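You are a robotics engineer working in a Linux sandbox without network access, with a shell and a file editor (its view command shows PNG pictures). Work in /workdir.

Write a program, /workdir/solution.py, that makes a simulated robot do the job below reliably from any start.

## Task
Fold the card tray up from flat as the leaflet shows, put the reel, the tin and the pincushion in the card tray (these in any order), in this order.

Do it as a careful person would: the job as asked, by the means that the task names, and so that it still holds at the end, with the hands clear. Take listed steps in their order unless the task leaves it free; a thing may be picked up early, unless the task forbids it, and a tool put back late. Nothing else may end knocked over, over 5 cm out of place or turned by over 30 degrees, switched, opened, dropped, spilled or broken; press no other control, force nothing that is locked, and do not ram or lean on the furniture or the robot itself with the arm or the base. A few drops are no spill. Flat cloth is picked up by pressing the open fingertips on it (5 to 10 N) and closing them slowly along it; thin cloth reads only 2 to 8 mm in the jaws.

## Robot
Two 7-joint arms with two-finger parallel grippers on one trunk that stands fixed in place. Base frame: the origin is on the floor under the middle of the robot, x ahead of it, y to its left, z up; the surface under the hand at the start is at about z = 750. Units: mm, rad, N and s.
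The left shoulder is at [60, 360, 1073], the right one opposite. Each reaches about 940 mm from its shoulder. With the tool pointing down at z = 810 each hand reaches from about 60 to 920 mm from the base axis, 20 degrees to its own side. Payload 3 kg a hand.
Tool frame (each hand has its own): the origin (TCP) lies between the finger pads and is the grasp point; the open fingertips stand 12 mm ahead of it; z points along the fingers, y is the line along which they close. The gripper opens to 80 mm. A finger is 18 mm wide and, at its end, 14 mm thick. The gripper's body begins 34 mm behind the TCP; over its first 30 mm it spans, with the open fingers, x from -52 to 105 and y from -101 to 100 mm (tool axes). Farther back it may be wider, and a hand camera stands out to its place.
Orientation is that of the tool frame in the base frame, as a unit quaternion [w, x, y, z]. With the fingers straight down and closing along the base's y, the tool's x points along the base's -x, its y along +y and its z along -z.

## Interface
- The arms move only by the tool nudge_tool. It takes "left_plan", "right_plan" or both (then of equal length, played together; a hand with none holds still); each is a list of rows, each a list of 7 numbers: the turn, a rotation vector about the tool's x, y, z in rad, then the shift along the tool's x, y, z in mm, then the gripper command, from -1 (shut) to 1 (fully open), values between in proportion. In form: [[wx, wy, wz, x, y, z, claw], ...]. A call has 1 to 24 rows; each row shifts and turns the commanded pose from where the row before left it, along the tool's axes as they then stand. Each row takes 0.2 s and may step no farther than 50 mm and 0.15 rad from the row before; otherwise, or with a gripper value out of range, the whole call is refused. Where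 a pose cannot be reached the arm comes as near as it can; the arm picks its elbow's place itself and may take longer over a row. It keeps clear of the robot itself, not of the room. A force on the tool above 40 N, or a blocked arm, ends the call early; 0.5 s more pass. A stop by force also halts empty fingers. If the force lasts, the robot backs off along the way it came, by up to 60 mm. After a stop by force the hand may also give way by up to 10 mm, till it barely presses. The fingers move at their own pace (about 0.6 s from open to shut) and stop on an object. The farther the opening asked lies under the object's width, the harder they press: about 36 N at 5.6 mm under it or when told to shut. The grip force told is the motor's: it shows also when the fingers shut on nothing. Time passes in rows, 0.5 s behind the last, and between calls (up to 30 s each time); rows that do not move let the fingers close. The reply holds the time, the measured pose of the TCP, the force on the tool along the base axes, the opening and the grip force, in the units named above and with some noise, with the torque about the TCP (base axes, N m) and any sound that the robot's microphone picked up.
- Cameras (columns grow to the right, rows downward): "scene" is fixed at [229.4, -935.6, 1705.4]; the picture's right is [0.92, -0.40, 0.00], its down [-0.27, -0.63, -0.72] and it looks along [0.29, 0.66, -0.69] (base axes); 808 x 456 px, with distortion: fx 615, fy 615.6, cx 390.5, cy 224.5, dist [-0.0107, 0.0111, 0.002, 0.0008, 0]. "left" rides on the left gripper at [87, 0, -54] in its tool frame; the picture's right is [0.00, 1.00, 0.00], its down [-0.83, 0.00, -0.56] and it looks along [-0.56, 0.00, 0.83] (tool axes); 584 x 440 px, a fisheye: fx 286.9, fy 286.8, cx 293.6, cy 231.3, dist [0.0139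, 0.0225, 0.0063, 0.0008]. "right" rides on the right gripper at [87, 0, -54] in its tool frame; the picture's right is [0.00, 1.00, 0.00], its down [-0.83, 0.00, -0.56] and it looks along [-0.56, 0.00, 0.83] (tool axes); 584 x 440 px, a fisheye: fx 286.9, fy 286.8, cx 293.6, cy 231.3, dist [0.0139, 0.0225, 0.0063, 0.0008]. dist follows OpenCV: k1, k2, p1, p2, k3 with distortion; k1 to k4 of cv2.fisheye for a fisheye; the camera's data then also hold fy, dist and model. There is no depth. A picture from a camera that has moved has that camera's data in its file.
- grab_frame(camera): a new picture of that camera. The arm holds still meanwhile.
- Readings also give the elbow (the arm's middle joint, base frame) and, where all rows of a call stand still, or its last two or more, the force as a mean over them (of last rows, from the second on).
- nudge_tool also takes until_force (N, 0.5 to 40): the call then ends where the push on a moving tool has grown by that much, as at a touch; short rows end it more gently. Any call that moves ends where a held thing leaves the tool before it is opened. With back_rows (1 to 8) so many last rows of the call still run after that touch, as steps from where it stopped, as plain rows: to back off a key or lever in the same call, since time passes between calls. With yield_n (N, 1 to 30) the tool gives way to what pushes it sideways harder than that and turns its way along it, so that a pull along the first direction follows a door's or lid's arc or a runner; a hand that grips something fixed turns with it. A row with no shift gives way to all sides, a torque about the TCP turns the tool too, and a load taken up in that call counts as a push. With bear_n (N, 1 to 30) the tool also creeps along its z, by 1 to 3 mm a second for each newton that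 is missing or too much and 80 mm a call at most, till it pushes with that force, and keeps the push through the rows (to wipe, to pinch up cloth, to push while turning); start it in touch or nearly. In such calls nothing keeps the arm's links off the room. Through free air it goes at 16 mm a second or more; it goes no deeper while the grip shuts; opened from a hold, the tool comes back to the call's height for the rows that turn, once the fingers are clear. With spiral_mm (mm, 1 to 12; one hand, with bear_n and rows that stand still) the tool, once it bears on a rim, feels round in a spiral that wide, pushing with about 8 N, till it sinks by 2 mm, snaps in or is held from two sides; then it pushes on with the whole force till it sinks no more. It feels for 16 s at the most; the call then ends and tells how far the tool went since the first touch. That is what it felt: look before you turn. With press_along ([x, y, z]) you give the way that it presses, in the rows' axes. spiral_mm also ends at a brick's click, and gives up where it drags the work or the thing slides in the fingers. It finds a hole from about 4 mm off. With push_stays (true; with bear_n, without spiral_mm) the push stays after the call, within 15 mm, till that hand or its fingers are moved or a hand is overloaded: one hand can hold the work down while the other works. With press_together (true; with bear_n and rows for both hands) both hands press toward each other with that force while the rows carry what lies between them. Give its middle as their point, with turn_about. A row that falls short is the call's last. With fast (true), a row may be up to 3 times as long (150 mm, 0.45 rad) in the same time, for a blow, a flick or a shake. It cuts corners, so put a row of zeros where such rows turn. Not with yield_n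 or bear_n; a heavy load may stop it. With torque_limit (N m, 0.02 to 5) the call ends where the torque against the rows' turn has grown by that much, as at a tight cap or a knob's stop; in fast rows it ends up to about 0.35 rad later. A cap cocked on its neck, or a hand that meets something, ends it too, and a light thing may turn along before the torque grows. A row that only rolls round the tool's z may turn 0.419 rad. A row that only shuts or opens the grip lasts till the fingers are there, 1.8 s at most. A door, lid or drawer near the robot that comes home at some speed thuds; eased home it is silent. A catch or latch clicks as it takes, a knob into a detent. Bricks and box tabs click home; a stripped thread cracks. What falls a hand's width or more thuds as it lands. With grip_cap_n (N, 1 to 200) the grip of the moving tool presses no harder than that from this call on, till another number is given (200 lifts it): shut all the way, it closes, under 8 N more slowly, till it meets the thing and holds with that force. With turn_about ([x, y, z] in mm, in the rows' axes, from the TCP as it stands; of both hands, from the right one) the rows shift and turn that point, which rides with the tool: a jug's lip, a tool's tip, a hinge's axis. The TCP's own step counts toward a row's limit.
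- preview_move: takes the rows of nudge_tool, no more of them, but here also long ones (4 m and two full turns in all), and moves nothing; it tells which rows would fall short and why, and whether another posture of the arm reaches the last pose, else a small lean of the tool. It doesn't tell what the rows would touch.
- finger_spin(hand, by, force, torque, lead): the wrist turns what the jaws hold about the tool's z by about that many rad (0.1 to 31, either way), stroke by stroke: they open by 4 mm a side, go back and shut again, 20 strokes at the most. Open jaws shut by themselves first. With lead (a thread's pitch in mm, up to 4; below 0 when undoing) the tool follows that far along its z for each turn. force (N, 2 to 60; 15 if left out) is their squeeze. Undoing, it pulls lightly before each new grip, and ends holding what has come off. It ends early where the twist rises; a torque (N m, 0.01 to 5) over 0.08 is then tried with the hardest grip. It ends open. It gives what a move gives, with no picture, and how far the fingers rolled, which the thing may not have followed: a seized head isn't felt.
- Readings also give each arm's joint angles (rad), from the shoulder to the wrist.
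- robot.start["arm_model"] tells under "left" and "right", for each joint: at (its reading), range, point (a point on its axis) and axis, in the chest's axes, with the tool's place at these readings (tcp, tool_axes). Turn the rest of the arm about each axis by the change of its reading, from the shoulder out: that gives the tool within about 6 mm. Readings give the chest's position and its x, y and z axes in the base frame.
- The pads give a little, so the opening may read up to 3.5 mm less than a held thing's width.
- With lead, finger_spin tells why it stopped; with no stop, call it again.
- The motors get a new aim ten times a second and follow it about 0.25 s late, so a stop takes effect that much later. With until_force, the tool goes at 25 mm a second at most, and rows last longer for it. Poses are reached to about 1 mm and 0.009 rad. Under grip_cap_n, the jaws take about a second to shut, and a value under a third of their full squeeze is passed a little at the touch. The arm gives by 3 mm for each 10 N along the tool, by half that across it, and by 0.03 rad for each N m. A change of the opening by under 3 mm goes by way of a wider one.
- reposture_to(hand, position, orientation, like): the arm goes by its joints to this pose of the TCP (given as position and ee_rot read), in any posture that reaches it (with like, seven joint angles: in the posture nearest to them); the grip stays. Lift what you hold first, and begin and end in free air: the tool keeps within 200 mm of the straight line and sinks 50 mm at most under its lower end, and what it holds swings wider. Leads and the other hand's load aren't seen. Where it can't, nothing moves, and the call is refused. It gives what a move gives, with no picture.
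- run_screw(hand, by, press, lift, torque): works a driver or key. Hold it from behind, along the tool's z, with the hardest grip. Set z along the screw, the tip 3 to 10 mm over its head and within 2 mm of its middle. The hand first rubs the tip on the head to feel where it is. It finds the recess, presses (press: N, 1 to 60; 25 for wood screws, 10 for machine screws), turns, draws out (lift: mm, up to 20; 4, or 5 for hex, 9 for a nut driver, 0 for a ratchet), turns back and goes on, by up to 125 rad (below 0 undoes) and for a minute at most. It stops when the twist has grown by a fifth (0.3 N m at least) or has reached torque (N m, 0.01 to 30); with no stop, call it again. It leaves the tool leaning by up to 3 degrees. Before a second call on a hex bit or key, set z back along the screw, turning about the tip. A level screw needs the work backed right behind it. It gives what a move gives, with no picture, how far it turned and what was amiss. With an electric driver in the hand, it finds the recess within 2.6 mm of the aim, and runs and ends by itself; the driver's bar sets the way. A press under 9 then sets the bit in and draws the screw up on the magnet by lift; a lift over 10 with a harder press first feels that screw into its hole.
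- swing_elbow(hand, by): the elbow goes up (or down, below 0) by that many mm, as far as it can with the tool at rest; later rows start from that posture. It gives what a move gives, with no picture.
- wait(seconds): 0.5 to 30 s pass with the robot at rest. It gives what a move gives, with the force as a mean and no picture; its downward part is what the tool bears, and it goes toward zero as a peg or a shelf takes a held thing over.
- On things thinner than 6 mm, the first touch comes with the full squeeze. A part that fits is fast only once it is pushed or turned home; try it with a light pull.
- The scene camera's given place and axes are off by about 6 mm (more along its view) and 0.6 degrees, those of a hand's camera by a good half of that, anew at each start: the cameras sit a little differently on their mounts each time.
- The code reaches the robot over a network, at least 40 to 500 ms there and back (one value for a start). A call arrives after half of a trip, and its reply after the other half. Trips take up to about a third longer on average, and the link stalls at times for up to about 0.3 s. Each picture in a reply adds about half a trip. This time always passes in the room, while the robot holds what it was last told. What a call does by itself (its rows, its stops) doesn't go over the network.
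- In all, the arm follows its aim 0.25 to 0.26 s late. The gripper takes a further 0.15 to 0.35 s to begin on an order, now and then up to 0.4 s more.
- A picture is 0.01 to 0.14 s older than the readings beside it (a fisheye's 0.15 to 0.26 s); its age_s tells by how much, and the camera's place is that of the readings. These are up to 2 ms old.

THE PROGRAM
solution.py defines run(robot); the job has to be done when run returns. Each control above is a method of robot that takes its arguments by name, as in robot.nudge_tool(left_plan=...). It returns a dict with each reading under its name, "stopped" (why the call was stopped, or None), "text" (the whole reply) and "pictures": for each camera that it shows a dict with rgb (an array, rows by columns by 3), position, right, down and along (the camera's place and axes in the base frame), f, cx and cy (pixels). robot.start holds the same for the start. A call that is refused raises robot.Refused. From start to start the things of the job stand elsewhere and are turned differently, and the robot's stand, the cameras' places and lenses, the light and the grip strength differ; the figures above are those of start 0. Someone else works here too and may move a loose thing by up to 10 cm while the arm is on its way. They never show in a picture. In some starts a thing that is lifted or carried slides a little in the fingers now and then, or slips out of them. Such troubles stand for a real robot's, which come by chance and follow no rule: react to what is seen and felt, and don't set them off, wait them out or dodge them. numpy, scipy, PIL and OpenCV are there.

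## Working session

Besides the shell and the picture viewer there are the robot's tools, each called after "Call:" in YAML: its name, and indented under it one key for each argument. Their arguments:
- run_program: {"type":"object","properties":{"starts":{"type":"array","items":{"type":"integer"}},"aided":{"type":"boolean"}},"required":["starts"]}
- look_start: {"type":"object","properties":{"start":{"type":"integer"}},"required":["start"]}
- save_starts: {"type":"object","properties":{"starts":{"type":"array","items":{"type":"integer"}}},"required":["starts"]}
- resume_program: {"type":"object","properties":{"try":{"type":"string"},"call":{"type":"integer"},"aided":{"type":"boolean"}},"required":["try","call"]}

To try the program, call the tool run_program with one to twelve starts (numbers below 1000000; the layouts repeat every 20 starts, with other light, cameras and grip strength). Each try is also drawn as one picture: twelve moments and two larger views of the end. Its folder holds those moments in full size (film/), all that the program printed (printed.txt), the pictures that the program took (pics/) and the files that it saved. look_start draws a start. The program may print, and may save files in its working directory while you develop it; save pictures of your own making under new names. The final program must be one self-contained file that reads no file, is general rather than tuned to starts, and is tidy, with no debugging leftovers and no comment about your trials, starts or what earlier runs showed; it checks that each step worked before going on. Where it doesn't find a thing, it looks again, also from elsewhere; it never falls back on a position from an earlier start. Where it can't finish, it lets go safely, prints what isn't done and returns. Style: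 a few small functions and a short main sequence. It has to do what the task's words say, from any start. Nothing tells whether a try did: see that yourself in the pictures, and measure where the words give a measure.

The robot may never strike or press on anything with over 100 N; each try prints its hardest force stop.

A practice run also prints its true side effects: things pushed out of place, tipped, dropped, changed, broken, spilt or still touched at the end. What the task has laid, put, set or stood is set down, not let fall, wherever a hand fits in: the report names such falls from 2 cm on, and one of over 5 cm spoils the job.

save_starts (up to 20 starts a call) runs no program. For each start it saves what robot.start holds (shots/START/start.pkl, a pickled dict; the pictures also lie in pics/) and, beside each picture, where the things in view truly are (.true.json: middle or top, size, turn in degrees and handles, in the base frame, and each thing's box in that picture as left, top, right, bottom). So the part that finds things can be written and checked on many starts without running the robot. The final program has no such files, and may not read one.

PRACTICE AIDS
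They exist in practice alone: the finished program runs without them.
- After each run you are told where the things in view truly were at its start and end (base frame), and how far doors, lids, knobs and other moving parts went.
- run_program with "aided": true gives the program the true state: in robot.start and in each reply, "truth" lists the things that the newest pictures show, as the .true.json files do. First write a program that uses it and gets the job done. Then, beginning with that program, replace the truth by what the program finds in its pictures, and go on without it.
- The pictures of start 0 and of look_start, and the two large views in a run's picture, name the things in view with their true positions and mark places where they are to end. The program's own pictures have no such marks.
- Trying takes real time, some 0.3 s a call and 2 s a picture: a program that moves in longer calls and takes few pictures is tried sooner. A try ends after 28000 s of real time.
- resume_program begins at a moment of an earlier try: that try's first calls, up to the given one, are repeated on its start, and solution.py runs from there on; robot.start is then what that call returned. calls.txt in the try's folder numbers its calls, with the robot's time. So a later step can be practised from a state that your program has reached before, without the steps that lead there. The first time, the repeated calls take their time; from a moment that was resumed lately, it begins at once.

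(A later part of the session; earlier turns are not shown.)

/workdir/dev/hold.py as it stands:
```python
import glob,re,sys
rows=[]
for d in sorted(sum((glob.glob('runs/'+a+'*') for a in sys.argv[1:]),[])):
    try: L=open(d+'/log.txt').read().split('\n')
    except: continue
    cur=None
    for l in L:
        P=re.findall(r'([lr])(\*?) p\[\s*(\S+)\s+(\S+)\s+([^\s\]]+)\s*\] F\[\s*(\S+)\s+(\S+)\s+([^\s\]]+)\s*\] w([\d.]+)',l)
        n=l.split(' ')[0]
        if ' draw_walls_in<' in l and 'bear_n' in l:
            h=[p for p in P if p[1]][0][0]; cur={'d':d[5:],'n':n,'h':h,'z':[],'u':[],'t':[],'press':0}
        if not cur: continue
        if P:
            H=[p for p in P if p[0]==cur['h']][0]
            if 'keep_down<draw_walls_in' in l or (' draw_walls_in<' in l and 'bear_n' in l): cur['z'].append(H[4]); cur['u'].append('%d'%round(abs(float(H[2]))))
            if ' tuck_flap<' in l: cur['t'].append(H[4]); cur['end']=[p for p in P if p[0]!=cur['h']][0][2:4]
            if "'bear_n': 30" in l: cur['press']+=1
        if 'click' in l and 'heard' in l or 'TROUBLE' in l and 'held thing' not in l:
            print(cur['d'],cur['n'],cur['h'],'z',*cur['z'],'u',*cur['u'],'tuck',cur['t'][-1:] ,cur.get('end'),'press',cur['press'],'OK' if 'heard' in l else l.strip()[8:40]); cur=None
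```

```bash
cd /workdir; cat src/c_fold.py
```

```text
# ---------------------------------------------------------------- folding

def touch_table(arms, hand):
    """Feel for the table with the fingertips and stay just clear of it."""
    depth = arms.aim[hand][0][2] - (TABLE + TIP - 2.5)
    if arms.go(hand, arms.shifted(hand, -UP * depth), step=1, until_force=2):
        expect(arms.position(hand)[2] < TABLE + TIP + 2.2, "the fingers have come down on the card")
    else:  # the fingers are beyond the table's edge
        arms.go(hand, arms.shifted(hand, UP * (TABLE + TIP + 0.3 - arms.position(hand)[2])))


def span(arms, way):
    return abs((arms.position("left") - arms.position("right")) @ way)


def clamp(arms, pusher, way, force, width):
    """Push the card against the other hand, then raise the force between the two by stages."""
    for stage in np.linspace(0, force, int(np.ceil(force / 9)) + 1)[1:]:
        for _ in range(3):
            if stage < 10:
                along = [float(x) for x in way @ arms.aim[pusher][1]]
                arms.go(pusher, *STAY * 5, resume=2, bear_n=float(stage), press_along=along)
            else:
                arms.both(lambda h: STAY * 5, resume=2, bear_n=float(stage), press_together=True)
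            if -arms.force(pusher) @ way > 0.6 * stage:
                break
        expect(abs(span(arms, way) - width) < 8, "the card is not between the hands")


def slide_blank(scene, spot):
    """Take the blank between the two hands by the ends of its near ears and slide it to the spot."""
    arms, tray = scene.arms, clear_space(scene, spot)

    def beside_ear(frame, hand, u, z):
        return frame.at(SIDE[hand] * u, 90, z), frame.across(hand, -2), 0

    arms.travel({h: beside_ear(tray, h, 190, 140) for h in HANDS})
    arms.both(lambda h: [beside_ear(tray, h, 183, 65)])
    arms.lower({h: [beside_ear(tray, h, 183, 18)] for h in HANDS})
    for hand in HANDS:
        touch_table(arms, hand)
    clamp(arms, tray.near, -SIDE[tray.near] * tray.u, 8, 350)
    arms.both(lambda h: STAY * 2 + [arms.shifted(h, 6 * UP)] + STAY * 2, step=1.5, bear_n=9, press_together=True)
    arms.both(lambda h: STAY * 5, bear_n=15, press_together=True)
    tray = Frame(tray.at(np.mean([tray.local(arms.position(h))[0] for h in HANDS]), 0, 0), tray.yaw)
    grips = {h: tray.local(arms.aim[h][0]) for h in HANDS}
    scene.tray = spot
    arms.both(lambda h: [(f.at(*grips[h]), f.across(h, -2), None) for f in tray.route(spot)] + STAY * 2,
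              step=12, bear_n=15, press_together=True)
    arms.both(lambda h: [beside_ear(spot, h, 188, 20), beside_ear(spot, h, 192, 140)], step=20, resume=1)
    tray = scene.locate_tray()
    expect(apart(tray.centre, spot.centre) < 15 and abs(tray.yaw - spot.yaw) < 5, "the blank has not come along")


def at_wall(tray, hand, v, z, lean, u=0):
    """The pose that has the open fingertips' inner edge at v and z, outside the hand's long wall."""
    axes = tray.along(hand, lean)
    return tray.at(SIDE[hand] * u, tray.wall[hand] * v, z) - axes @ (-9, 0, TIP), axes, 80


def come_to_walls(arms, tray, v):
    arms.travel({h: at_wall(tray, h, 135, 125, 0, 90) for h in HANDS})
    arms.both(lambda h: [at_wall(tray, h, v[h], 70, 0)])


def crease_walls(scene, stages, least):
    """Squeeze the blank between its long edges and lift these, so that the long walls start to fold.

    Each stage is a force and the height that the edges are lifted to with it.
    """
    def inward(z):
        return WALL - np.sqrt(WALL ** 2 - z ** 2)

    arms, tray = scene.arms, clear_space(scene)
    flat, height = min(map(scene.wall_angle, HANDS)) < 3 or scene.flat, 0
    come_to_walls(arms, tray, dict.fromkeys(HANDS, 132))
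    arms.lower({h: [at_wall(tray, h, 131, 5 if flat else 3.5, -3 if flat else 0)] + STAY for h in HANDS})
    for hand in HANDS if flat else ():
        touch_table(arms, hand)
    clamp(arms, tray.far, tray.v, stages[0][0], 266)
    scene.flat = False
    for force, top in stages:
        arms.both(lambda h: [arms.shifted(h, UP * (z - height) - tray.wall[h] * tray.v * (inward(z) - inward(height)))
                             for z in range(height + 2, top + 1, 2)] + STAY, bear_n=force, press_together=True)
        height = top
    expect(abs(arms.force(tray.near) @ tray.v) > 5, "the long edges have slipped off the fingers")
    arms.both(lambda h: [arms.shifted(h, tray.wall[h] * tray.v * (8 + inward(height)) - UP * 0.55 * height),
                         at_wall(tray, h, 142, 20, 0)], step=8, resume=1)
    scene.locate_tray()
    expect(min(map(scene.wall_angle, HANDS)) >= least, "a long wall has sprung back flat")


def bend_wall(scene, hand):
    """Push the hand's long wall up and far past upright, so that it stays standing.

    The fingers follow the wall's arc. The other hand waits low at the other side of the tray and keeps it
    in place. Once the wall there stands, the tray could tip, so the fingers lean over the edge that they push.
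    """
    def on_wall(angle, clear=0):
        angles, leans = ((45, 70, 92, 135), (0, -10, -10, 25)) if standing else ((72, 120), (0, 25))
        lean = np.interp(angle, angles, leans)
        below = np.interp(angle, (50, 75, 135), (10, 13, 20))
        slope, bite = max(angle, 90 - lean), np.interp(angle - rest, (0, 25), (3.5, 0))
        v = EDGE + WALL * cos(angle) + CARD / 2 * sin(angle) - below * cos(slope)
        z = CARD / 2 * (1 - cos(angle)) + WALL * sin(angle) - below * sin(slope)
        return at_wall(tray, hand, v - bite + clear, max(z, 3), lean)

    arms, tray, other = scene.arms, clear_space(scene), OTHER[hand]
    rest, standing = min(scene.wall_angle(hand), 60), scene.wall_angle(other) > 55
    if standing:
        stop = [(110, 24, 10), (82, 23, 20), (74, 22, 20), (66, 21, 20), (66, 15, 20)]
    else:
        stop = [(133, 4, 0)] + [(EDGE + WALL * cos(scene.wall_angle(other)) + k, 4, 0) for k in (6, 2, -2, -2)]
    stop = [at_wall(tray, other, *place) for place in stop]
    come_to_walls(arms, tray, {hand: 133, other: 110 if standing else 133})
    arms.lower({hand: [on_wall(rest, 15)], other: stop[:1]})
    try:
        arms.move({hand: [on_wall(rest, clear) for clear in (8, 4, 0)] + STAY, other: stop[1:4]}, step=10)
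        arms.move({hand: [on_wall(a) for a in np.linspace(rest, 75, 8)[1:]] + STAY * 2,
                   other: stop[3:4] * 2 + stop[4:]}, step=5)
        for angles in ((85, 95, 105, 115, 125), (133,), (141,), (148,)):
            arms.move({hand: [on_wall(a) for a in angles] + STAY * 2, other: STAY}, step=5)
    except Trouble:  # fingers that rose from here would take the tray along between them
        arms.both(lambda h: [at_wall(tray, h, 135, 30, 0)], step=12, resume=1)
        raise
    arms.move({hand: [on_wall(a) for a in (125, 105, 85)] + [at_wall(tray, hand, 112, 35, 15)], other: stop[2::-1]},
              step=12, resume=1)
    arms.both(lambda h: [at_wall(tray, h, 135, 125, 0, 60)])
    scene.locate_tray()
    expect(scene.wall_angle(hand) > 65, "the long wall does not stand")


def pinch_wall(arms, tray, hand, ready):
    """Take the hand's long wall in its jaws; the other hand comes to the pose `ready`."""
    def astride(v, z):
        return tray.at(SIDE[hand] * 78, tray.wall[hand] * v, z), tray.across(hand), 60

    arms.travel({hand: astride(73, 130), OTHER[hand]: (within_reach(OTHER[hand], ready[0]), *ready[1:])})
    arms.go(hand, astride(73, 85))
    arms.lower({hand: [astride(72, 50), astride(67, 35)]})
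    arms.go(hand, (None, None, 0))
    expect(1.5 < arms.width(hand) < 4.5, "the long wall is not in the jaws")


def hold_wall(arms, tray, hand, ready):
    pinch_wall(arms, tray, hand, ready)
    arms.keep_down(hand, 14)


def pull_tray(scene, hand):
    """Where the open end is too near the robot or the table's edge, slide the tray towards the closed end."""
    def roomy(point):
        return apart(point, shoulder(OTHER[hand])) > 370 and scene.table.room("top", point) > 15

    arms, tray = scene.arms, clear_space(scene)
    pull = next((d for d in range(0, 80, 20) if roomy(tray.at(SIDE[hand] * (d - 250), 0, 0))), 80)
    if pull:
        pinch_wall(arms, tray, hand, arms.aim[OTHER[hand]])
        goal = scene.tray = Frame(tray.at(SIDE[hand] * pull, 0, 0), tray.yaw)
        arms.go(hand, arms.shifted(hand, goal.centre - tray.centre), step=10)
        arms.let_go()
        expect(apart(scene.locate_tray().centre, goal.centre) < 15, "the tray has not come along")


def fold_ears(scene, hand):
    """Sweep the two ears at the hand's end inwards, well past square, with the shut fingers."""
    def finger(u, v, z):
        axes = tray.across(hand, 10)
        return tray.at(SIDE[hand] * u, v, z) - TIP * axes[:, 2], axes, 0

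    def on_ear(wall, hinge, angle, z=30):
        radius, clear = np.interp(angle, (45, 90), (49, 42)), FINGER * abs(cos(angle)) + 9 * sin(angle) + 1.5
        return finger(EAR + radius * cos(angle) + clear * sin(angle),
                      wall * (hinge - radius * sin(angle) + clear * cos(angle)), z)

    arms, tray = scene.arms, clear_space(scene)
    hold_wall(arms, tray, OTHER[hand], finger(160, 0, 125))
    for wall, hinge, outside in ((-tray.wall[hand], EDGE, 95), (tray.wall[hand], 72, 108)):
        arms.go(hand, finger(147, wall * outside, 80))
        arms.lower({hand: [finger(147, wall * outside, 30)]})
        sweep = [on_ear(wall, hinge, a) for a in (*range(0, 160, 15), 162)]
        expect(not arms.go(hand, *sweep, *STAY * 2, step=7, resume=1, until_force=12), "an ear has jammed on the flap")
        arms.go(hand, *[on_ear(wall, hinge, a) for a in (130, 110, 90, 70, 55)], on_ear(wall, hinge, 55, 80),
                step=12, resume=1)
    arms.let_go()
    scene.locate_tray()
    expect(scene.ears_folded(hand), "an ear has not stayed folded")


def at_end(tray, hand, u, z, lean, opening):
    """The pose that has the middle between the fingertips at u and z; the top leans outward."""
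    axes = turn(np.cross(UP, SIDE[hand] * tray.u), lean) @ tray.along(hand)
    return tray.at(SIDE[hand] * u, 0, z) - TIP * axes[:, 2], axes, opening


def at_flap(tray, hand, u, z):
    """The pose that has the shut fingertips' inner edge at u and z."""
    return at_end(tray, hand, u + FINGER, z, 0, 0)


def around_flap(tray, hand, outer, inner):
    """The pose that has the pad of the outer fingertip at one (u, z) and that of the inner at another."""
    gap = np.subtract(outer, inner)
    return at_end(tray, hand, *np.add(outer, inner) / 2, -bearing(gap), np.hypot(*gap))


def on_inner_wall(angle, length):
    """(u, z) on the inner wall, this far from the fold, when it has come this far from upright."""
    return 104 - length * sin(angle) + CARD / 2 * cos(angle), 65 + length * cos(angle) + CARD / 2 * sin(angle)


def start_flap(arms, tray, hand):
    """Press on the flap's edge and swing it up, so that afterwards the fingers can get under it."""
    def outward(angle):
        return SIDE[hand] * tray.u * cos(angle) + UP * sin(angle)

    def press(path, force, angle):
        along = [float(x) for x in -outward(angle) @ arms.aim[hand][1]]
        arms.go(hand, *path, resume=2, bear_n=force, press_along=along)
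        return arms.force(hand) @ outward(angle - 45) > 1.5

    arms.go(hand, at_flap(tray, hand, 237, 55))
    arms.lower({hand: [at_flap(tray, hand, 237, 5)] + STAY})
    touch_table(arms, hand)
    if press([arms.shifted(hand, UP * 0.5)] + STAY * 6, 6, 0) or press(STAY * 4, 6, 0):  # else it is up already
        for start, end in ((0, 20), (20, 40), (40, 60)):
            arc = [arms.shifted(hand, 63 * (outward(a) - outward(start))) for a in np.linspace(start, end, 8)[1:]]
            press(arc + STAY, 9, (start + end) / 2)
        arms.go(hand, at_flap(tray, hand, 222, 38), at_flap(tray, hand, 242, 22), step=8)


def raise_flap(arms, tray, hand):
    """Sweep the flap up against the ears, bend it over, and get its fold between the fingers."""
    def sweep(*places, step=8):
        arms.go(hand, *[at_flap(tray, hand, *place) for place in places], *STAY * 4, step=step, resume=1)

    def straddle(*places):
        arms.go(hand, *[around_flap(tray, hand, *place) for place in places], *STAY * 2, step=7, resume=2)

    angles = np.arange(2, 76, 8)
    radii = np.interp(angles, (2, 12, 45, 75), (121, 111, 95, 92))
    sweep((240, 4), *zip(END + radii * cos(angles), radii * sin(angles)), (108, 87), (75, 82))
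    astride = ((118, 50), on_inner_wall(70, 36)), ((111, 49), on_inner_wall(82, 35))
    if arms.feels(hand) > 1.2:
        straddle(((150, 82), (88, 82)), ((140, 50), (85, 79)))
        straddle(*astride)
    else:  # a flap that is bent over already takes a lower sweep, and bears on the fingers only later
        sweep((75, 125), (200, 125), (200, 69), step=30)
        sweep((92, 69))
        straddle(((170, 70), (105, 70)), ((158, 40), (104, 69)), ((136, 45), (97, 68)), ((123, 50), (84, 72)))
        straddle(*astride, ((110, 44), on_inner_wall(100, 33)), ((110, 38), on_inner_wall(122, 33)))


def draw_walls_in(arms, tray, hand):
    """Press on the two ears at the hand's end and draw them together, so that both long walls stand upright.

    The hand moves inward meanwhile, or the ears would be pushed open. The jaws then ease off, since
    walls that lean inward jam the flap at the other end.
    """
    def over_ears(z):
        return tray.at(SIDE[hand] * 111, 0, z + TIP), tray.across(hand), 80

    def shift_to(u, opening):
        inward = SIDE[hand] * u - tray.local(arms.position(hand))[0]
        arms.go(hand, arms.shifted(hand, inward * tray.u - UP, opening), *STAY * 2, resume=1)

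    arms.holder = None
    arms.release([hand])
    arms.rise([hand], 90)
    arms.go(hand, over_ears(78), over_ears(69), *STAY)
    shift_to(111, 80)
    arms.go(hand, *STAY * 8, resume=1, bear_n=7)
    expect(arms.feels(hand) > 2, "the ears are not felt")
    for u, opening in ((108.5, 70), (106.5, 60), (104.5, 50), (103, 40)):
        shift_to(u, opening)
        arms.keep_down(hand, 10)
    arms.go(hand, (None, None, 46), *STAY * 2, resume=1)
    arms.keep_down(hand, 8)
    expect(arms.position(hand)[2] > TABLE + TIP + 54, "the fingers have slipped off the ears")


def tuck_flap(arms, tray, hand):
    """Turn the inner wall down into the tray and pinch it against the ears."""
    for z, angle in ((44, 100), (38, 125), (34, 150)):
        arms.go(hand, around_flap(tray, hand, (110, z), on_inner_wall(angle, 33)), *STAY * 2, step=5, resume=3)
    arms.go(hand, at_end(tray, hand, 98, 19, 0, 26), *STAY * 2, step=4, resume=3)
    arms.go(hand, at_end(tray, hand, 104.5, 19, 0, 0), *STAY * 4, step=2, resume=3)
    expect(arms.width(hand) > 6, "the flap is not between the fingers")


def press_home(arms, hand):
    """Press on the fold with the palm, the jaws just loose on its three layers. Returns whether the tabs click."""
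    for opening in 2 * (9.2, 8.0, 9.8):
        arms.go(hand, (None, None, arms.width(hand) + 4), *STAY, resume=2)
        arms.go(hand, (None, None, opening), *STAY * 3, resume=2)
        if arms.width(hand) < 13:  # else the tabs are still dragging over the floor
            for force in (15, 30, 2):
                arms.go(hand, *STAY * 5, resume=2, bear_n=force)
        if arms.heard.count("click") >= 2:
            return True
    return False


def close_end(scene, hand):
    """Roll the flap at the hand's end over the ears and lock it in the floor."""
    arms, tray = scene.arms, clear_space(scene)
    hold_wall(arms, tray, OTHER[hand], at_flap(tray, hand, 237, 125))
    start_flap(arms, tray, hand)
    raise_flap(arms, tray, hand)
    if not scene.closed:
        draw_walls_in(arms, tray, OTHER[hand])
    arms.heard = ""
    tuck_flap(arms, tray, hand)
    expect(press_home(arms, hand), "the tabs have not clicked")
    scene.closed.append(hand)
    arms.let_go()
```

```bash
cd /workdir; cat src/d_things.py; cat dev/sum.sh
```

```text
# ---------------------------------------------------------------- making room

# Boxes about the tray's middle that the card and the hands sweep: half length, half width, underside.
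SLIDING = ((233, 69, 0), (195, 127, 0), (215, 195, 44), (292, 120, 44))
FOLDING = ((272, 75, 0), (175, 135, 0), (62, 200, 0), (355, 35, 44), (275, 110, 44), (105, 175, 44), (30, 250, 44))
# (u, v) of the farthest points that the card and the hands reach, and of those that need the table.
REACHES = np.array([(235, 65), (170, 112), (160, 145), (325, 5), (90, 147), (15, 222)])
FOOTING = np.array([(47, 155), (255, 0), (110, 70)])


def in_the_way(name, point, route, margin):
    """Would the thing, at this point, hinder sliding the blank along the route or folding it at the end?"""
    radius, height = THINGS[name][:2]
    for frame, boxes in [(f, SLIDING) for f in route if len(route) > 1] + [(route[-1], FOLDING)]:
        u, v, _ = abs(frame.local(point))
        if any(np.hypot(max(0, u - a), max(0, v - b)) < radius + margin and height > z for a, b, z in boxes):
            return True
    return False


def choose_spot(scene):
    """Where to fold: clear of all else, and so placed and turned that each arm has a long wall of its own."""
    def lack(kind, frame, points):
        u, v = np.vstack([points * signs for signs in itertools.product((1, -1), repeat=2)]).T
        return max(0, 14 - scene.table.room(kind, frame.at(u, v, 0)).min())

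    def cost(spot):
        route = scene.tray.route(spot)
        crowded = sum(in_the_way(name, point, route[::3] + [spot], 20) for name, point in scene.things.items())
        return (8 * lack("leaflet", spot, REACHES) + 3 * lack("top", spot, FOOTING) + 60 * crowded
                + ((spot.centre[0] - 540) / 12) ** 2 + 0.5 * abs(spot.yaw - scene.tray.yaw))

    return min((Frame((x, y), yaw) for x in range(420, 665, 5) for y, yaw in ((45, 55), (-45, 125))), key=cost)


def choose_parking(scene, name, hand, route):
    """The nearest free place on the table for a thing that is in the way."""
    points = grid((300, 800), (-700, 700), 15.0).reshape(-1, 3)
    points = points[(scene.table.room("top", points) > 55) & (scene.table.room("leaflet", points) > 120)]
    points = points[SIDE[hand] * (points[:, 1] - scene.things[name][1]) > -60]
    for point in sorted(points, key=lambda p: apart(p, scene.things[name])):
        if (NEAREST + 30 < apart(point, shoulder(hand)) < 720 and not in_the_way(name, point, route, 45)
                and all(apart(point, p) > 95 for other, p in scene.things.items() if other != name)):
            return point
    raise Trouble(f"there is no room for the {name}")


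def clear_space(scene, spot=None):
    """Find the tray, and set aside whatever stands in the way of the work on it."""
    while True:
        tray = scene.locate_tray()
        route = tray.route(spot) if spot else [tray]
        blocking = [name for name, point in scene.things.items() if in_the_way(name, point, route, 20 if spot else 0)
                    and not any(SIDE[hand] * tray.local(point)[0] > END + 25 for hand in scene.closed)]
        if not blocking:
            return tray
        for name in sorted(blocking, key=lambda n: -apart(scene.things[n], tray.centre)):
            attempt(set_aside, scene, name, route)


# ---------------------------------------------------------------- the things

def hand_for(scene, name):
    if name not in scene.things:
        scene.search(name)
    return "left" if scene.things[name][1] > 0 else "right"


def gap(scene, name, point, inside=False):
    """The room between a point, inside the tray or outside it, and the nearest other thing or wall."""
    gaps = [apart(point, p) - THINGS[n][0] for n, p in scene.things.items() if n != name]
    return min(gaps + [(-1 if inside else 1) * scene.tray.outside(point) - 4 if scene.closed else 99])


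def finger_room(scene, name, point, axes):
    """The room that is left around the fingers, with the thing between them at this point."""
    fingers = [point + (THINGS[name][0] + k) * way * axes[:, 1] for k in (15, 28) for way in (1, -1)]
    return min(gap(scene, name, f, scene.tray.outside(point) < 0) for f in fingers) - 11


def lean_for(hand, point):
    """The lean of the tool that it takes to reach a very far or a very near point."""
    lean = np.interp(apart(point, shoulder(hand)), (220, 330, 770, 870), (-26, 0, 0, 24))
    return lean if abs(lean) > 4 else 0


def grasp_heading(scene, name, hand, point):
    """A heading that keeps the fingers off the thing's neighbours, and the hand off the leaflet."""
    def merit(heading):
        body = point + np.array([(0, 100, 0), (0, -100, 0), (105, 0, 0), (-50, 0, 0)]) @ facing(heading).T
        room = min(20, finger_room(scene, name, point, facing(heading)), scene.table.room("leaflet", body).min() - 20)
        return room - abs(heading - usual) / 30

    usual, choices = heading_of(hand, SIDE[hand] * scene.tray.u), 180 - SIDE[hand] * np.arange(-60, 151, 10)
    if lean_for(hand, point):
        usual = heading_of(hand, shoulder(hand) - point)
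        choices = usual + np.arange(-20, 21, 10)
    return max(choices, key=merit)


def locate_thing(scene, name):
    """Find the thing from close by. Returns the hand for it, its place and the heading to grasp it with."""
    for _ in range(4):
        hand = hand_for(scene, name)
        guess = scene.things[name]
        scene.look(hand, guess, grasp_heading(scene, name, hand, guess))
        if not scene.shows(name):
            scene.search(name)
        elif apart(scene.things[name], guess) < 40:
            return hand, scene.things[name], grasp_heading(scene, name, hand, scene.things[name])
    raise Trouble(f"the {name} is not found from close by")


def holds(arms, hand):
    return 22 < arms.width(hand) < 58 and arms.reply[hand + "_finger_force"] > 5


def pick_up(scene, name, hand, point, heading):
    """Grasp the thing from above and lift it a little."""
    arms, axes = scene.arms, facing(heading, lean_for(hand, point))
    expect(scene.tray.outside(point) > 0 or finger_room(scene, name, point, axes) > -12,
           f"the fingers have no room beside the {name}")
    arms.travel({hand: (point + UP * 125, axes, min(80, 2 * THINGS[name][0] + 34))})
    scene.grab(hand)
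    expect(scene.shows(name, reach=30) and apart(scene.things[name], point) < 9, f"the {name} has moved")
    arms.go(hand, (point + UP * 75, None, None))
    arms.lower({hand: [(point + UP * GRASP, None, None)] + STAY}, slack=6)
    arms.go(hand, (None, None, 0))
    expect(holds(arms, hand), f"the {name} is not in the jaws")
    scene.load = (name, hand, point)
    arms.go(hand, arms.shifted(hand, 14 * UP), *STAY * 2, step=8)
    expect(holds(arms, hand), f"the {name} has slipped out")


def carry(scene, name, hand, goal, heading):
    """Take the held thing to above the goal: low while the way is free, then over what is in it."""
    def pose(share, height):
        return (start + share * (goal - start) + UP * (GRASP + height),
                turn(UP, share * (heading - heading_of(hand, axes[:, 0]))) @ axes, None)

    def free(share):
        point, turned, _ = pose(share, 0)
        return (gap(scene, name, point) > THINGS[name][0] + 12 and finger_room(scene, name, point, turned) > 0
                and scene.tray.outside(point) > 0 and scene.table.room("top", point) > 20)

    arms, (start, axes, _) = scene.arms, scene.arms.aim[hand]
    start = np.array([*start[:2], TABLE])
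    low = [0, *itertools.takewhile(free, np.linspace(0, 1, 41))][-1]
    height = 14 if low == 1 else OVER
    arms.go(hand, pose(low / 2, 14), pose(low, 14), pose(low, height), pose((low + 1) / 2, height), pose(1, height),
            pose(1, min(height, 64)), step=25)
    expect(holds(arms, hand), f"the {name} has slipped out")
    scene.things[name] = goal


def set_down(scene, name, hand):
    """Lower the held thing till it stands, and open."""
    arms = scene.arms
    arms.go(hand, arms.shifted(hand, -UP * (arms.aim[hand][0][2] - TABLE - GRASP + 6)), step=3, until_force=3)
    expect(arms.position(hand)[2] < TABLE + GRASP + 22, f"the {name} has come down on something")
    scene.load = None
    arms.go(hand, (None, None, min(80, arms.width(hand) + 14)), *STAY)
    arms.rise([hand])


def set_aside(scene, name, route):
    hand, point, heading = locate_thing(scene, name)
    goal = choose_parking(scene, name, hand, route)
    pick_up(scene, name, hand, point, heading)
    carry(scene, name, hand, goal, heading if lean_for(hand, point) else grasp_heading(scene, name, hand, goal))
    set_down(scene, name, hand)
    locate_thing(scene, name)


def choose_place(scene, name):
    """The thing's own place in the tray or, if another thing is there, the nearest with room."""
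    def merit(point):
        return min(8, gap(scene, name, point, True) - radius) - apart(point, scene.tray.at(u, 0, 0)) / 30

    radius, _, u = THINGS[name]
    return max((scene.tray.at(a, b, 0) for a in range(-66, 67, 2) for b in (-10, 0, 10)), key=merit)


def packed(scene):
    return [n for n in scene.seen if len(scene.closed) == 2 and scene.tray.outside(scene.things[n]) < -10]


def put_in(scene, name):
    tray = scene.locate_tray(hand_for(scene, name))
    hand, point, heading = locate_thing(scene, name)
    if lean_for(hand, point):
        set_aside(scene, name, [tray])
        hand, point, heading = locate_thing(scene, name)
    pick_up(scene, name, hand, point, heading)
    carry(scene, name, hand, choose_place(scene, name), heading_of(hand, SIDE[hand] * tray.u))
    set_down(scene, name, hand)
    scene.locate_tray(hand)
    expect(name in packed(scene), f"the {name} is not in the tray")


# ---------------------------------------------------------------- the job

def let_go_safely(scene):
    """Set a thing down that is still held, from high up back where it came from; then open and rise."""
    arms, load, scene.load = scene.arms, scene.load, None
    if load:
        name, hand, origin = load
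        with contextlib.suppress(Trouble):
            arms.go(hand, *STAY * 3)
            if holds(arms, hand) and arms.position(hand)[2] > TABLE + GRASP + 20:
                arms.rise([hand], GRASP + OVER)
                arms.go(hand, (origin + UP * (GRASP + OVER), None, None), step=25)
            scene.things[name] = np.array([*arms.position(hand)[:2], TABLE])
            if holds(arms, hand):
                set_down(scene, name, hand)
    with contextlib.suppress(Trouble):
        arms.let_go()


def attempt(step, scene, *details):
    """Do a step; where it goes wrong, let go and begin it again."""
    for left in reversed(range(6)):
        try:
            return step(scene, *details)
        except Trouble as trouble:
            print(f"{step.__name__}: {trouble}")
            let_go_safely(scene)
            if not left:
                raise


def get_bearings(scene):
    scene.survey()
    scene.tray = scene.table.find_blank()
    for hand in HANDS:
        scene.calibrate(hand)


def fold_tray(scene):
    spot = choose_spot(scene)
    attempt(slide_blank, scene, spot)
    attempt(crease_walls, scene, [(27, 24)], 0)
    attempt(crease_walls, scene, [(26, 16), (18, 32)], 13)
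    for step in (bend_wall, fold_ears):
        for hand in (spot.near, spot.far):
            attempt(step, scene, hand)
    attempt(close_end, scene, spot.near)
    attempt(pull_tray, scene, spot.near)
    attempt(close_end, scene, spot.far)


def fill_tray(scene):
    """Put in each thing that is not seen in the tray, the nearest first; one that fails holds up no other."""
    for name in 2 * sorted(THINGS, key=lambda n: scene.tray.outside(scene.things.get(n, np.zeros(3)))):
        if name not in packed(scene):
            with contextlib.suppress(Trouble):
                attempt(put_in, scene, name)


def run(robot):
    scene = Scene(Arms(robot))
    with contextlib.suppress(Trouble):
        attempt(get_bearings, scene)
        fold_tray(scene)
        fill_tray(scene)
    undone = [f"the {name} is not in the tray" for name in THINGS if name not in packed(scene)]
    if len(scene.closed) < 2:
        undone.insert(0, "the tray is not folded")
    print("Not done: " + "; ".join(undone) if undone else "The tray is folded and the three things are in it.")
#!/bin/bash
# sum.sh RUN : short account of each start
for d in /workdir/runs/$1_start*; do echo "## $d"; grep -E "=====|TROUBLE|out of reach|stopped in|refused|thud|EARS" $d/log.txt | sed -E 's/\{.reel.*\}//; s/ l\*? p\[.*g[0-9]+ \[/ [/; s/the force on the tool passed its limit at/F>/; s/\(the readings are.*//' | awk '/=====/{s=$2 $3; next} /EARS/{split($0,a,/[][, ]+/); if(a[3]<0.55||a[4]<0.55) print "  ",s,$0; next} {print "  ",s,$0}' | cut -c1-200; echo "   set_aside: $(grep -c '===== set_aside' $d/log.txt); $(grep LOOK $d/log.txt | tail -1 | cut -d' ' -f4-)"; tail -1 $d/printed.txt; done
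```

```bash
cd /workdir; dev/sum.sh 092 | grep -v "held thing left"; python3 dev/hold.py 092; cat dev/l.sh; cat src/z_dbg.py
```

```text
## /workdir/runs/092_start40
   fold_ears['right']    EARS [[0.54, 0.85], [0.07, 0.15]]
   set_aside: 0; 
The tray is folded and the three things are in it.
## /workdir/runs/092_start41
   set_aside['tin'] 64 touch_table<slide_blank {'until_force': 2} ['stopped in row 9 (left hand): F> 40 N 
   close_end['right'] 240 tuck_flap<close_end  ['stopped in row 7 (left hand): F> 40 N 
   close_end['right'] 243 tuck_flap<close_end  ['stopped in row 3 (left hand): F> 40 N 
   set_aside: 2; 
The tray is folded and the three things are in it.
## /workdir/runs/092_start42
   set_aside: 2; 
The tray is folded and the three things are in it.
## /workdir/runs/092_start43
   set_aside: 1; 
The tray is folded and the three things are in it.
## /workdir/runs/092_start44
   set_aside['reel'] 50 touch_table<slide_blank {'until_force': 2} ['stopped in row 9 (right hand): F> 40 N 
   close_end['left'] 223 press_home<close_end  ['stopped in row 4 (right hand): F> 40 N 
   set_aside: 1; 
The tray is folded and the three things are in it.
## /workdir/runs/092_start45
   close_end['left'] 257 tuck_flap<close_end  ['stopped in row 2 (right hand): F> 40 N 
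   close_end['left']    TROUBLE the tabs have not clicked
   set_aside: 3; 
The tray is folded and the three things are in it.
## /workdir/runs/092_start47
   close_end['left']    TROUBLE the tabs have not clicked
   set_aside: 2; 
The tray is folded and the three things are in it.
## /workdir/runs/092_start48
   crease_walls[] 65 touch_table<crease_walls {'until_force': 2} ['stopped in row 6 (right hand): F> 40 N 
   fold_ears['right']    EARS [[0.51, 0.91], [0.05, 0.17]]
   close_end['right'] 222 press_home<close_end  ['stopped in row 2 (left hand): F> 40 N 
   set_aside: 1; 
The tray is folded and the three things are in it.
## /workdir/runs/092_start49
   set_aside: 2; 
The tray is folded and the three things are in it.
## /workdir/runs/092_start51
   set_aside: 1; 
The tray is folded and the three things are in it.
092_start40 185 l z 73.6 72.5 71.3 69.5 68. 69.5 u 110 108 106 105 102 102 tuck ['69.1'] ('-104.1', '0.3') press 2 OK
092_start41 225 l z 74. 72.7 71.1 69.3 67.9 69.6 u 109 109 107 105 103 103 tuck ['68.8'] ('-104.2', '0.3') press 3 OK
092_start42 224 l z 73.2 71.9 70.4 68.7 66.8 68.4 u 110 108 107 105 102 102 tuck ['68.2'] ('-104.8', '-0.8') press 2 OK
092_start43 204 r z 73.7 72. 69.6 68.1 66.2 67.8 u 110 108 106 105 102 102 tuck ['67.7'] ('105.5', '-0.1') press 1 OK
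092_start44 206 r z 73.8 72.4 70.7 69.1 67.6 69.1 u 110 109 106 105 103 103 tuck ['68.8'] ('105.1', '0.') press 2 OK
092_start45 242 r z 73.8 72.3 70.6 69.1 67.1 69.2 u 110 108 106 106 103 102 tuck ['68.7'] ('103.1', '0.6') press 6 the tabs have not clicked
092_start45 317 r z 73.2 71.7 69.9 68.3 66.3 68.4 u 110 109 106 105 103 103 tuck ['68.5'] ('103.6', '-0.2') press 1 OK
092_start47 226 l z 74.2 72.6 70.9 68.9 66.6 68.3 u 110 108 107 104 103 102 tuck ['68.3'] ('-105.1', '0.1') press 2 OK
092_start48 206 l z 74. 72.9 71.4 69.7 68.3 70. u 110 109 107 105 102 102 tuck ['69.7'] ('-104.1', '0.6') press 1 OK
092_start49 220 r z 74.7 72.7 71.4 69.5 68.4 69.9 u 110 108 107 104 103 103 tuck ['69.5'] ('104.1', '0.4') press 1 OK
092_start51 204 r z 73. 71.7 69.9 68.1 66.3 68.2 u 110 109 106 104 103 103 tuck ['67.8'] ('106.1', '0.3') press 2 OK
#!/bin/bash
# l.sh [dir] : compact log of the newest (or given) run
d=${1:-$(ls -d /workdir/runs/* | tail -1)}
grep -v SHOWS $d/log.txt | sed -E "s/<module><_run_code//; s/<<module>//; s/<close_end//; s/'//g; s/ +/ /g; s/\[ /[/g; s/ LBE=[0-9]+ LFE=[0-9]+//" | cut -c1-${W:-190}

# ================= debug layer
import json as _json, time as _time
np.set_printoptions(precision=1,suppress=True,linewidth=170)
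VERBOSE=False; _T={}; _log=open('log.txt','w'); _shots=[]; _jl=open('joints.txt','w')
def _p(*a): print(*a,file=_log,flush=True)
def _take(rep):
    t=rep.get('truth')
    if t:
        if isinstance(t,dict): t=t.get('things',t)
        for x in _T.values(): x['old']=True
        for x in t: _T[x['name']]=x
def _angles():
    return ' '.join(''.join(w[0] for w in n[10:].split()).upper()+'=%d'%t['now']+('?' if t.get('old') else '') for n,t in sorted(_T.items()) if 'now' in t and abs(t['now'])>0.9)
class _Robot:
    def __init__(s,r): s.r=r; s.start=r.start; s.Refused=r.Refused; s.n=0; _take(r.start); s.scene=None
    def nudge_tool(s,**k):
        import sys
        f=sys._getframe(1); names=[]
        while f:
            if f.f_code.co_name not in ('send','move','go','both','attempt','<lambda>','<dictcomp>','<listcomp>','run','_run0','w'): names.append(f.f_code.co_name)
            f=f.f_back
        rep=s.r.nudge_tool(**k); s.n+=1; F=s.scene.tray or Frame((0,0),0)
        ex=[l[:200] for l in rep['text'].split('\n') if not l.startswith(('stops so far','left_','right_','clock','chest','left joints allow','right joints allow')) and 'as much as was asked' not in l]
        _p(s.n,'<'.join(names[:2]),{a:(round(b,1) if isinstance(b,float) else b) for a,b in k.items() if 'plan' not in a and a!='press_along'} or '',' | '.join(f"{h[0]}{'*' if h+'_plan' in k else ''} p{F.local(np.array(rep[h+'_position']))} F{np.array(rep[h+'_contact_force'])@F.axes} w{rep[h+'_grip_width']} g{rep[h+'_finger_force']:.0f}" for h in HANDS),ex or '')
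        print(s.n,names[0],*rep['left_joint angles'],*rep['right_joint angles'],*rep['left_elbow'],*rep['right_elbow'],file=_jl,flush=True)
        return rep
    def reposture_to(s,**k):
        h=k['hand']; old=s.scene.arms.reply
        try: rep=s.r.reposture_to(**k)
        except s.Refused as e: _p('   REPOSTURE refused',k,e); raise
        s.n+=1; _p(s.n,'reposture',h,np.round(old[h+'_joint angles'],2).tolist(),'->',np.round(rep[h+'_joint angles'],2).tolist(),'err',np.array(rep[h+'_position'])-k['position'],'dt %.1f'%(rep['clock']-old['clock']),rep['stopped'] or '',rep['text'] if VERBOSE else ''); return rep
    def grab_frame(s,camera):
        rep=s.r.grab_frame(camera=camera); s.n+=1; _take(rep); sc=s.scene
        d=rep['pictures'][camera]; cv2.imwrite(f'shot_{s.n:03d}.png',np.asarray(d['rgb'])[...,::-1])
        _json.dump({'cam':{k:(np.asarray(v).tolist()) for k,v in d.items() if k!='rgb'},'hand':camera,'truth':_T,'closed':sc.closed,'shift':(sc.arms.axes(camera)@sc.error[camera]).tolist() if camera in HANDS else 0,'guess':[*sc.tray.centre[:2],sc.tray.yaw] if sc.tray else None},open(f'shot_{s.n:03d}.json','w'))
        _p(s.n,'LOOK',camera,_angles()); return rep
_S0=Scene.__init__
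def _init(s,arms): _S0(s,arms); arms.robot.scene=s
Scene.__init__=_init
_fit0=fit_marks; CHEAT=False
def fit_marks(picture,guess,marks,reach):
    F,fit=_fit0(picture,guess,marks,reach); t=_T.get('card tray')
    e=f" err {(F.centre-t['centre'])@F.axes[:,:2]} {(F.yaw-t['yaw']+90)%180-90:.1f}" if t else ''
    _p('   FIT',reach,F.centre[:2],round(F.yaw,1),round(fit,2),e)
    return F,fit
_ef0=Scene.ears_folded
def _ef(s,hand):
    _p('   EARS',[[round(float(max(contrast(s.picture,s.tray,ear_marks(h,wall,*a))[0] for a in itertools.product(range(65,90,5),range(70,110,4)))),2) for wall in (1,-1)] for h in (hand,OTHER[hand])]); return _ef0(s,hand)
Scene.ears_folded=_ef
_wa0=Scene.wall_angle
def _wa(s,hand):
    a=_wa0(s,hand); _p('   WALL',hand,a,round(float(contrast(s.picture,s.tray,wall_marks(s.tray.wall[hand],a))[0]),2)); return a
Scene.wall_angle=_wa
_sh0=Scene.shows
def _sh(s,name,*a,**k):
    r=_sh0(s,name,*a,**k); t=_T.get(name); _p('   SHOWS',name,r,s.things[name][:2],'err',(s.things[name]-t['centre'])[:2] if t and not t.get('old') else None, 'tilt %s'%t.get('tilt') if t and t.get('tilt') else ''); return r
Scene.shows=_sh
_att0=attempt
def attempt(step,scene,*d):
    _p('=====',step.__name__,[x for x in d if isinstance(x,(str,bool))],'t',scene.arms.reply['clock'],{n:p[:2] for n,p in scene.things.items()},*[f'{x.centre[:2]} {x.yaw}' for x in d if isinstance(x,Frame)])
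    return _att0(step,scene,*d)
_e0=Trouble.__init__
def _einit(s,*a): _e0(s,*a); _p('   TROUBLE',*a)
Trouble.__init__=_einit
_run0=run
def run(robot): _run0(_Robot(robot))
```

```bash
cd /workdir; ls runs/092_start45 runs/092_start45/film; cat runs/092_start45/printed.txt; cat runs/092_start47/printed.txt
```

```text
runs/092_start45:
calls.txt
film
film.png
joints.txt
log.txt
pics
printed.txt
shot_003.json
shot_003.png
shot_005.json
shot_005.png
shot_008.json
shot_008.png
shot_011.json
shot_011.png
shot_016.json
shot_016.png
shot_020.json
shot_020.png
shot_023.json
shot_023.png
shot_026.json
shot_026.png
shot_029.json
shot_029.png
shot_040.json
shot_040.png
shot_043.json
shot_043.png
shot_046.json
shot_046.png
shot_057.json
shot_057.png
shot_060.json
shot_060.png
shot_063.json
shot_063.png
shot_074.json
shot_074.png
shot_078.json
shot_078.png
shot_092.json
shot_092.png
shot_095.json
shot_095.png
shot_111.json
shot_111.png
shot_114.json
shot_114.png
shot_130.json
shot_130.png
shot_133.json
shot_133.png
shot_147.json
shot_147.png
shot_150.json
shot_150.png
shot_164.json
shot_164.png
shot_168.json
shot_168.png
shot_190.json
shot_190.png
shot_193.json
shot_193.png
shot_216.json
shot_216.png
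shot_219.json
shot_219.png
shot_296.json
shot_296.png
shot_345.json
shot_345.png
shot_355.json
shot_355.png
shot_358.json
shot_358.png
shot_399.json
shot_399.png
shot_402.json
shot_402.png
shot_405.json
shot_405.png
shot_416.json
shot_416.png
shot_420.json
shot_420.png
shot_423.json
shot_423.png
shot_426.json
shot_426.png
shot_437.json
shot_437.png
shot_440.json
shot_440.png
shot_443.json
shot_443.png
shot_454.json
shot_454.png
shot_457.json
shot_457.png
shot_460.json
shot_460.png
shot_463.json
shot_463.png
shot_474.json
shot_474.png
solution.py

runs/092_start45/film:
00_0s.png
01_37s.png
02_72s.png
03_110s.png
04_159s.png
05_218s.png
06_302s.png
07_418s.png
08_572s.png
09_669s.png
10_783s.png
11_873s.png
close_end: the tabs have not clicked
put_in: stopped in row 19 (right hand): the held thing left the tool; the commanded pose is now the measured one
The tray is folded and the three things are in it.
close_end: the tabs have not clicked
The tray is folded and the three things are in it.
```

```bash
cd /workdir; W=230 dev/l.sh runs/092_start45 | awk '/^2[2-9][0-9] |^3[0-4][0-9] /||/TROUBLE/' | sed -n '1,125p' | grep -E "tuck|press|TROUBLE"
```

```text
229 press<start_flap {bear_n: 6} l* p[242.6 1.5 13. ] F[6.4 0.3 0.2] w0.0 g26 | r p[-76.8 -67.8 34.7] F[-2.5 0.7 15.5] w2.7 g34 
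230 press<start_flap {bear_n: 9} l* p[237.8 2.1 35.1] F[9. 2.2 1.6] w0.0 g26 | r p[-77.2 -67.9 34.6] F[-3.3 0.3 15.4] w2.7 g34 
231 press<start_flap {bear_n: 9} l* p[225.2 1.8 54.2] F[7.2 1.5 4.8] w0.0 g26 | r p[-77.3 -68. 34.6] F[-3.8 0.4 15.4] w2.7 g34 
232 press<start_flap {bear_n: 9} l* p[205.1 0.7 67.5] F[3.7 2.8 4.6] w0.0 g26 | r p[-77.5 -68.2 34.6] F[-3.6 -0.5 13.2] w2.7 g34 
253 tuck_flap l* p[95.7 0.3 64.2] F[0.2 -1.4 2.9] w42.0 g0 | r p[-102.7 -1.2 69.2] F[0.1 0.9 8.9] w45.7 g0 
254 tuck_flap l* p[96.6 0.9 54.5] F[0.1 -0.5 3. ] w35.1 g1 | r p[-102.9 -1. 69.1] F[0. 1.8 8.7] w45.7 g0 
255 tuck_flap l* p[97.8 1. 48.1] F[-2.8 -0.5 1.2] w23.9 g1 | r p[-102.6 -1.2 69. ] F[0.3 0.5 7.8] w45.8 g0 
256 tuck_flap l* p[97.1 0.9 32.1] F[-2.4 -1.7 3.2] w27.0 g2 | r p[-103.1 -1. 69. ] F[-0.7 1.1 8.6] w46.0 g0 
257 tuck_flap l* p[97.9 0.4 31.9] F[1.1 0.7 0.2] w17.5 g15 | r p[-102.6 -1.1 69.2] F[-0.3 0.3 0.9] w46.2 g0 [stopped in row 2 (right hand): the force on the tool passed its limit at 40 N (the readings are from after the stop); the
258 keep_down<tuck_flap {bear_n: 8, push_stays: True} l p[97.4 0.7 31.8] F[1. -0.1 -0.1] w14.8 g10 | r* p[-102. -1.3 68.8] F[-1.4 -0.1 7. ] w46.2 g0 
259 tuck_flap l* p[103.1 0.6 31.3] F[-3.5 0.3 0. ] w8.8 g29 | r p[-101.4 -1.3 68.7] F[1.6 -0.5 7.8] w46.2 g0 
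260 press_home l* p[103.1 0.6 31.1] F[-2. 0.7 0.1] w13.2 g2 | r p[-101.5 -1.9 67.9] F[-0.9 -0.5 8.4] w46.2 g0 
261 press_home l* p[104.8 0.7 31.2] F[2. -1.1 -0.3] w10.0 g10 | r p[-101.6 -1.9 67.7] F[1.2 0. 8.4] w46.2 g0 
262 press_home {bear_n: 15} l* p[104.7 -0.3 30. ] F[-0.3 6.3 14.6] w10.4 g4 | r p[-102. -2. 67.7] F[-1.2 -0.8 7.4] w46.2 g0 
263 press_home {bear_n: 30} l* p[104.9 -0.7 29.1] F[0.8 11.1 28.7] w10.7 g5 | r p[-101.9 -2.2 67.4] F[0.5 -3.3 8.4] w46.0 g0 
264 press_home {bear_n: 2} l* p[104.8 -0.1 29.5] F[2.4 0.2 3.4] w10.4 g4 | r p[-101.5 -2.7 66.4] F[-0.4 -2.5 6.8] w46.1 g0 
265 press_home l* p[104.1 -0.4 29.8] F[1.4 0.7 4.1] w14.2 g0 | r p[-101.4 -2.9 66.2] F[-0.5 -3.8 6.9] w46.1 g0 
266 press_home l* p[104.3 -0.4 29.8] F[2.4 -0.2 4.2] w9.1 g4 | r p[-101.8 -2.5 65.7] F[-0.8 -2.3 7.6] w45.9 g0 
267 press_home {bear_n: 15} l* p[104.3 -0.6 29.5] F[0.2 4.6 14.8] w9.1 g4 | r p[-101.8 -2.5 65.8] F[-1.3 -2.3 7.4] w45.9 g0 
268 press_home {bear_n: 30} l* p[104.4 -0.9 28.9] F[-0.8 10.4 30.7] w9.3 g4 | r p[-101.8 -2.3 65.6] F[-1.7 -2.7 8.7] w45.8 g0 
269 press_home {bear_n: 2} l* p[104.1 0.7 29.1] F[1.3 1.7 0.7] w9.3 g4 | r p[-101.8 -2.2 65.6] F[-1.1 -1.4 8.4] w45.9 g0 
270 press_home l* p[104. 0.5 29.7] F[-2.9 0.7 1.5] w13.6 g0 | r p[-101.7 -2.1 65.6] F[0. -2.6 8.4] w45.9 g0 
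271 press_home l* p[104.6 0.6 29.6] F[1.9 0.4 2. ] w9.4 g2 | r p[-101.5 -2. 65.6] F[-0.7 -1.4 7.6] w45.9 g0 
272 press_home {bear_n: 15} l* p[104.7 0.3 29.1] F[0.3 5.8 16. ] w9.4 g2 | r p[-101.5 -2. 65.7] F[-0.6 -2.8 7.5] w45.9 g0 
273 press_home {bear_n: 30} l* p[104.8 -0.1 28.7] F[-1.5 12.9 28.6] w9.5 g2 | r p[-101.7 -1.9 65.8] F[-0.1 -3.5 7.8] w46.0 g0 
274 press_home {bear_n: 2} l* p[104.8 0.2 29. ] F[1.5 1.1 1.2] w9.9 g2 | r p[-101.5 -2. 65.7] F[-0.7 -2.7 7.3] w46.2 g0 
275 press_home l* p[104.5 0.1 29.4] F[0.6 1.3 2.6] w13.8 g0 | r p[-101.5 -2. 65.7] F[-1.1 -1.7 8.4] w46.2 g0 
276 press_home l* p[104.6 -0. 29.6] F[-0.6 -0.3 3.7] w10.6 g1 | r p[-101.4 -1.8 65.8] F[-0.1 -1.6 8. ] w46.2 g0 
277 press_home {bear_n: 15} l* p[104.6 -0.3 29. ] F[-1.5 2.8 13.6] w10.5 g1 | r p[-101.5 -1.7 65.8] F[0.5 -2.4 7.8] w46.2 g0 
278 press_home {bear_n: 30} l* p[104.5 -0.9 28.7] F[-0.7 9.7 30.6] w10.6 g1 | r p[-101.6 -1.7 65.9] F[1.1 -2.8 6.8] w46.1 g0 
279 press_home {bear_n: 2} l* p[104.6 -0.1 29.1] F[0.4 0.1 3.4] w9.9 g1 | r p[-101.4 -1.7 65.8] F[0.2 -1.6 7.8] w45.9 g0 
280 press_home l* p[104.6 -0.1 29.2] F[0.7 -0.1 3. ] w13.8 g0 | r p[-101.4 -1.7 65.8] F[0.2 -1.8 8. ] w45.9 g0 
281 press_home l* p[104.6 -0.1 29.2] F[0.1 0.2 2.7] w9.4 g6 | r p[-101.4 -1.6 65.8] F[-0. -1.4 8.2] w45.9 g0 
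282 press_home {bear_n: 15} l* p[104.6 -0.3 29. ] F[-1.4 5. 13.2] w9.4 g6 | r p[-101.4 -1.6 65.8] F[-0.9 -1.4 6.8] w45.9 g0 
283 press_home {bear_n: 30} l* p[104.7 -0.6 28.7] F[-2.2 9.7 30.5] w9.4 g6 | r p[-101.6 -1.5 65.9] F[-0.2 -2.6 6.9] w45.7 g0 
284 press_home {bear_n: 2} l* p[104.6 -0. 29. ] F[0.4 -0.7 -0.4] w9.4 g6 | r p[-101.5 -1.5 65.8] F[-0.5 -1.8 7.6] w46.0 g0 
285 press_home l* p[104.6 -0. 29.3] F[-0.1 0.1 1.7] w13.3 g1 | r p[-101.5 -1.5 65.8] F[-0.2 -1. 7.6] w46.0 g0 
286 press_home l* p[104.6 -0.1 29.2] F[0.4 -0.3 2.2] w9.5 g2 | r p[-101.4 -1.5 65.8] F[-0.1 0. 7.8] w46.0 g0 
287 press_home {bear_n: 15} l* p[104.7 -0.5 28.9] F[-0.7 6.2 14.7] w9.4 g2 | r p[-101.5 -1.5 65.8] F[-0.1 -1.1 7. ] w46.0 g0 
288 press_home {bear_n: 30} l* p[104.7 -0.6 28.8] F[-2.6 10.9 29.9] w9.5 g2 | r p[-101.6 -1.4 65.9] F[0.5 -1.1 7.1] w46.0 g0 
289 press_home {bear_n: 2} l* p[104.6 -0. 29.2] F[0.2 -0.9 0.8] w9.6 g2 | r p[-101.4 -1.5 65.7] F[-0.6 -0.2 8.2] w46.0 g0 
 TROUBLE the tabs have not clicked
305 press<start_flap {bear_n: 6} l* p[240.4 1.4 14.8] F[1.7 0.7 2.7] w0.2 g27 | r p[-75.7 -67.6 33.2] F[-3. 1. 13.4] w2.5 g34 
306 press<start_flap {bear_n: 6} l* p[237.7 1.3 15.6] F[3.4 1.1 5.7] w0.2 g27 | r p[-75.7 -67.6 33.2] F[-3.6 2.2 16.1] w2.9 g34 
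328 tuck_flap l* p[95.1 0.8 62. ] F[1.1 -1.1 -0.3] w42.4 g1 | r p[-103.6 0.1 68.7] F[0.3 0.7 7.1] w45.5 g0 
329 tuck_flap l* p[96.7 -0.4 54.9] F[0.5 1.4 -0.7] w34.7 g1 | r p[-103.5 -0.1 68.6] F[-0.5 0.7 7.1] w45.6 g0 
330 tuck_flap l* p[98.9 -0.8 48.5] F[-2.5 -0.8 0.9] w24.0 g1 | r p[-103.4 -0.2 68.5] F[1.4 0.3 7. ] w45.6 g0 
331 tuck_flap l* p[97.9 -0. 31. ] F[-0.6 0. -0.4] w25.8 g0 | r p[-103.5 -0.1 68.6] F[0.6 -1.6 7.8] w45.7 g0 
332 tuck_flap l* p[103.6 -0.2 30.2] F[-3.1 0.4 -0.6] w8.8 g34 | r p[-102.9 -0. 68.5] F[1.9 -0. 8.9] w46.0 g0 
333 press_home l* p[104.8 0. 31.1] F[-1.8 0.2 -0.6] w12.9 g0 | r p[-103.1 -0.1 68.4] F[0. -1.1 7.4] w45.8 g0 
334 press_home l* p[104.1 -0.3 31.2] F[-2.5 0.6 -1.2] w9.8 g3 | r p[-103. -0.2 68.4] F[1.1 0.4 7.5] w45.8 g0 
335 press_home {bear_n: 15} l* p[104.9 -0.8 30. ] F[-0.8 2.1 4.9] w23.0 g1 | r p[-102.6 -0.3 68.2] F[0.5 -0.7 7.3] w45.8 g0 [stopped in row 5 (left hand): the held thing left the tool; the commanded pose is now the measured one]
336 press_home {bear_n: 15} l* p[104.7 -1.2 29.7] F[-0.9 0.9 7.1] w9.2 g2 | r p[-102.6 -0.3 68.2] F[0.6 1.1 9.2] w45.8 g0 
337 press_home {bear_n: 30} l* p[105. -1.8 27.5] F[-1.7 7.3 28.9] w9.6 g2 | r p[-102.8 -0.3 68.2] F[1.3 -1. 7.5] w45.9 g0 [heard: click, click]
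338 press_home {bear_n: 2} l* p[104.6 -0.7 27.6] F[2.7 -2.8 1.9] w9.6 g3 | r p[-102.9 -0.3 68.2] F[-0.6 0.5 7.5] w45.9 g0 
```

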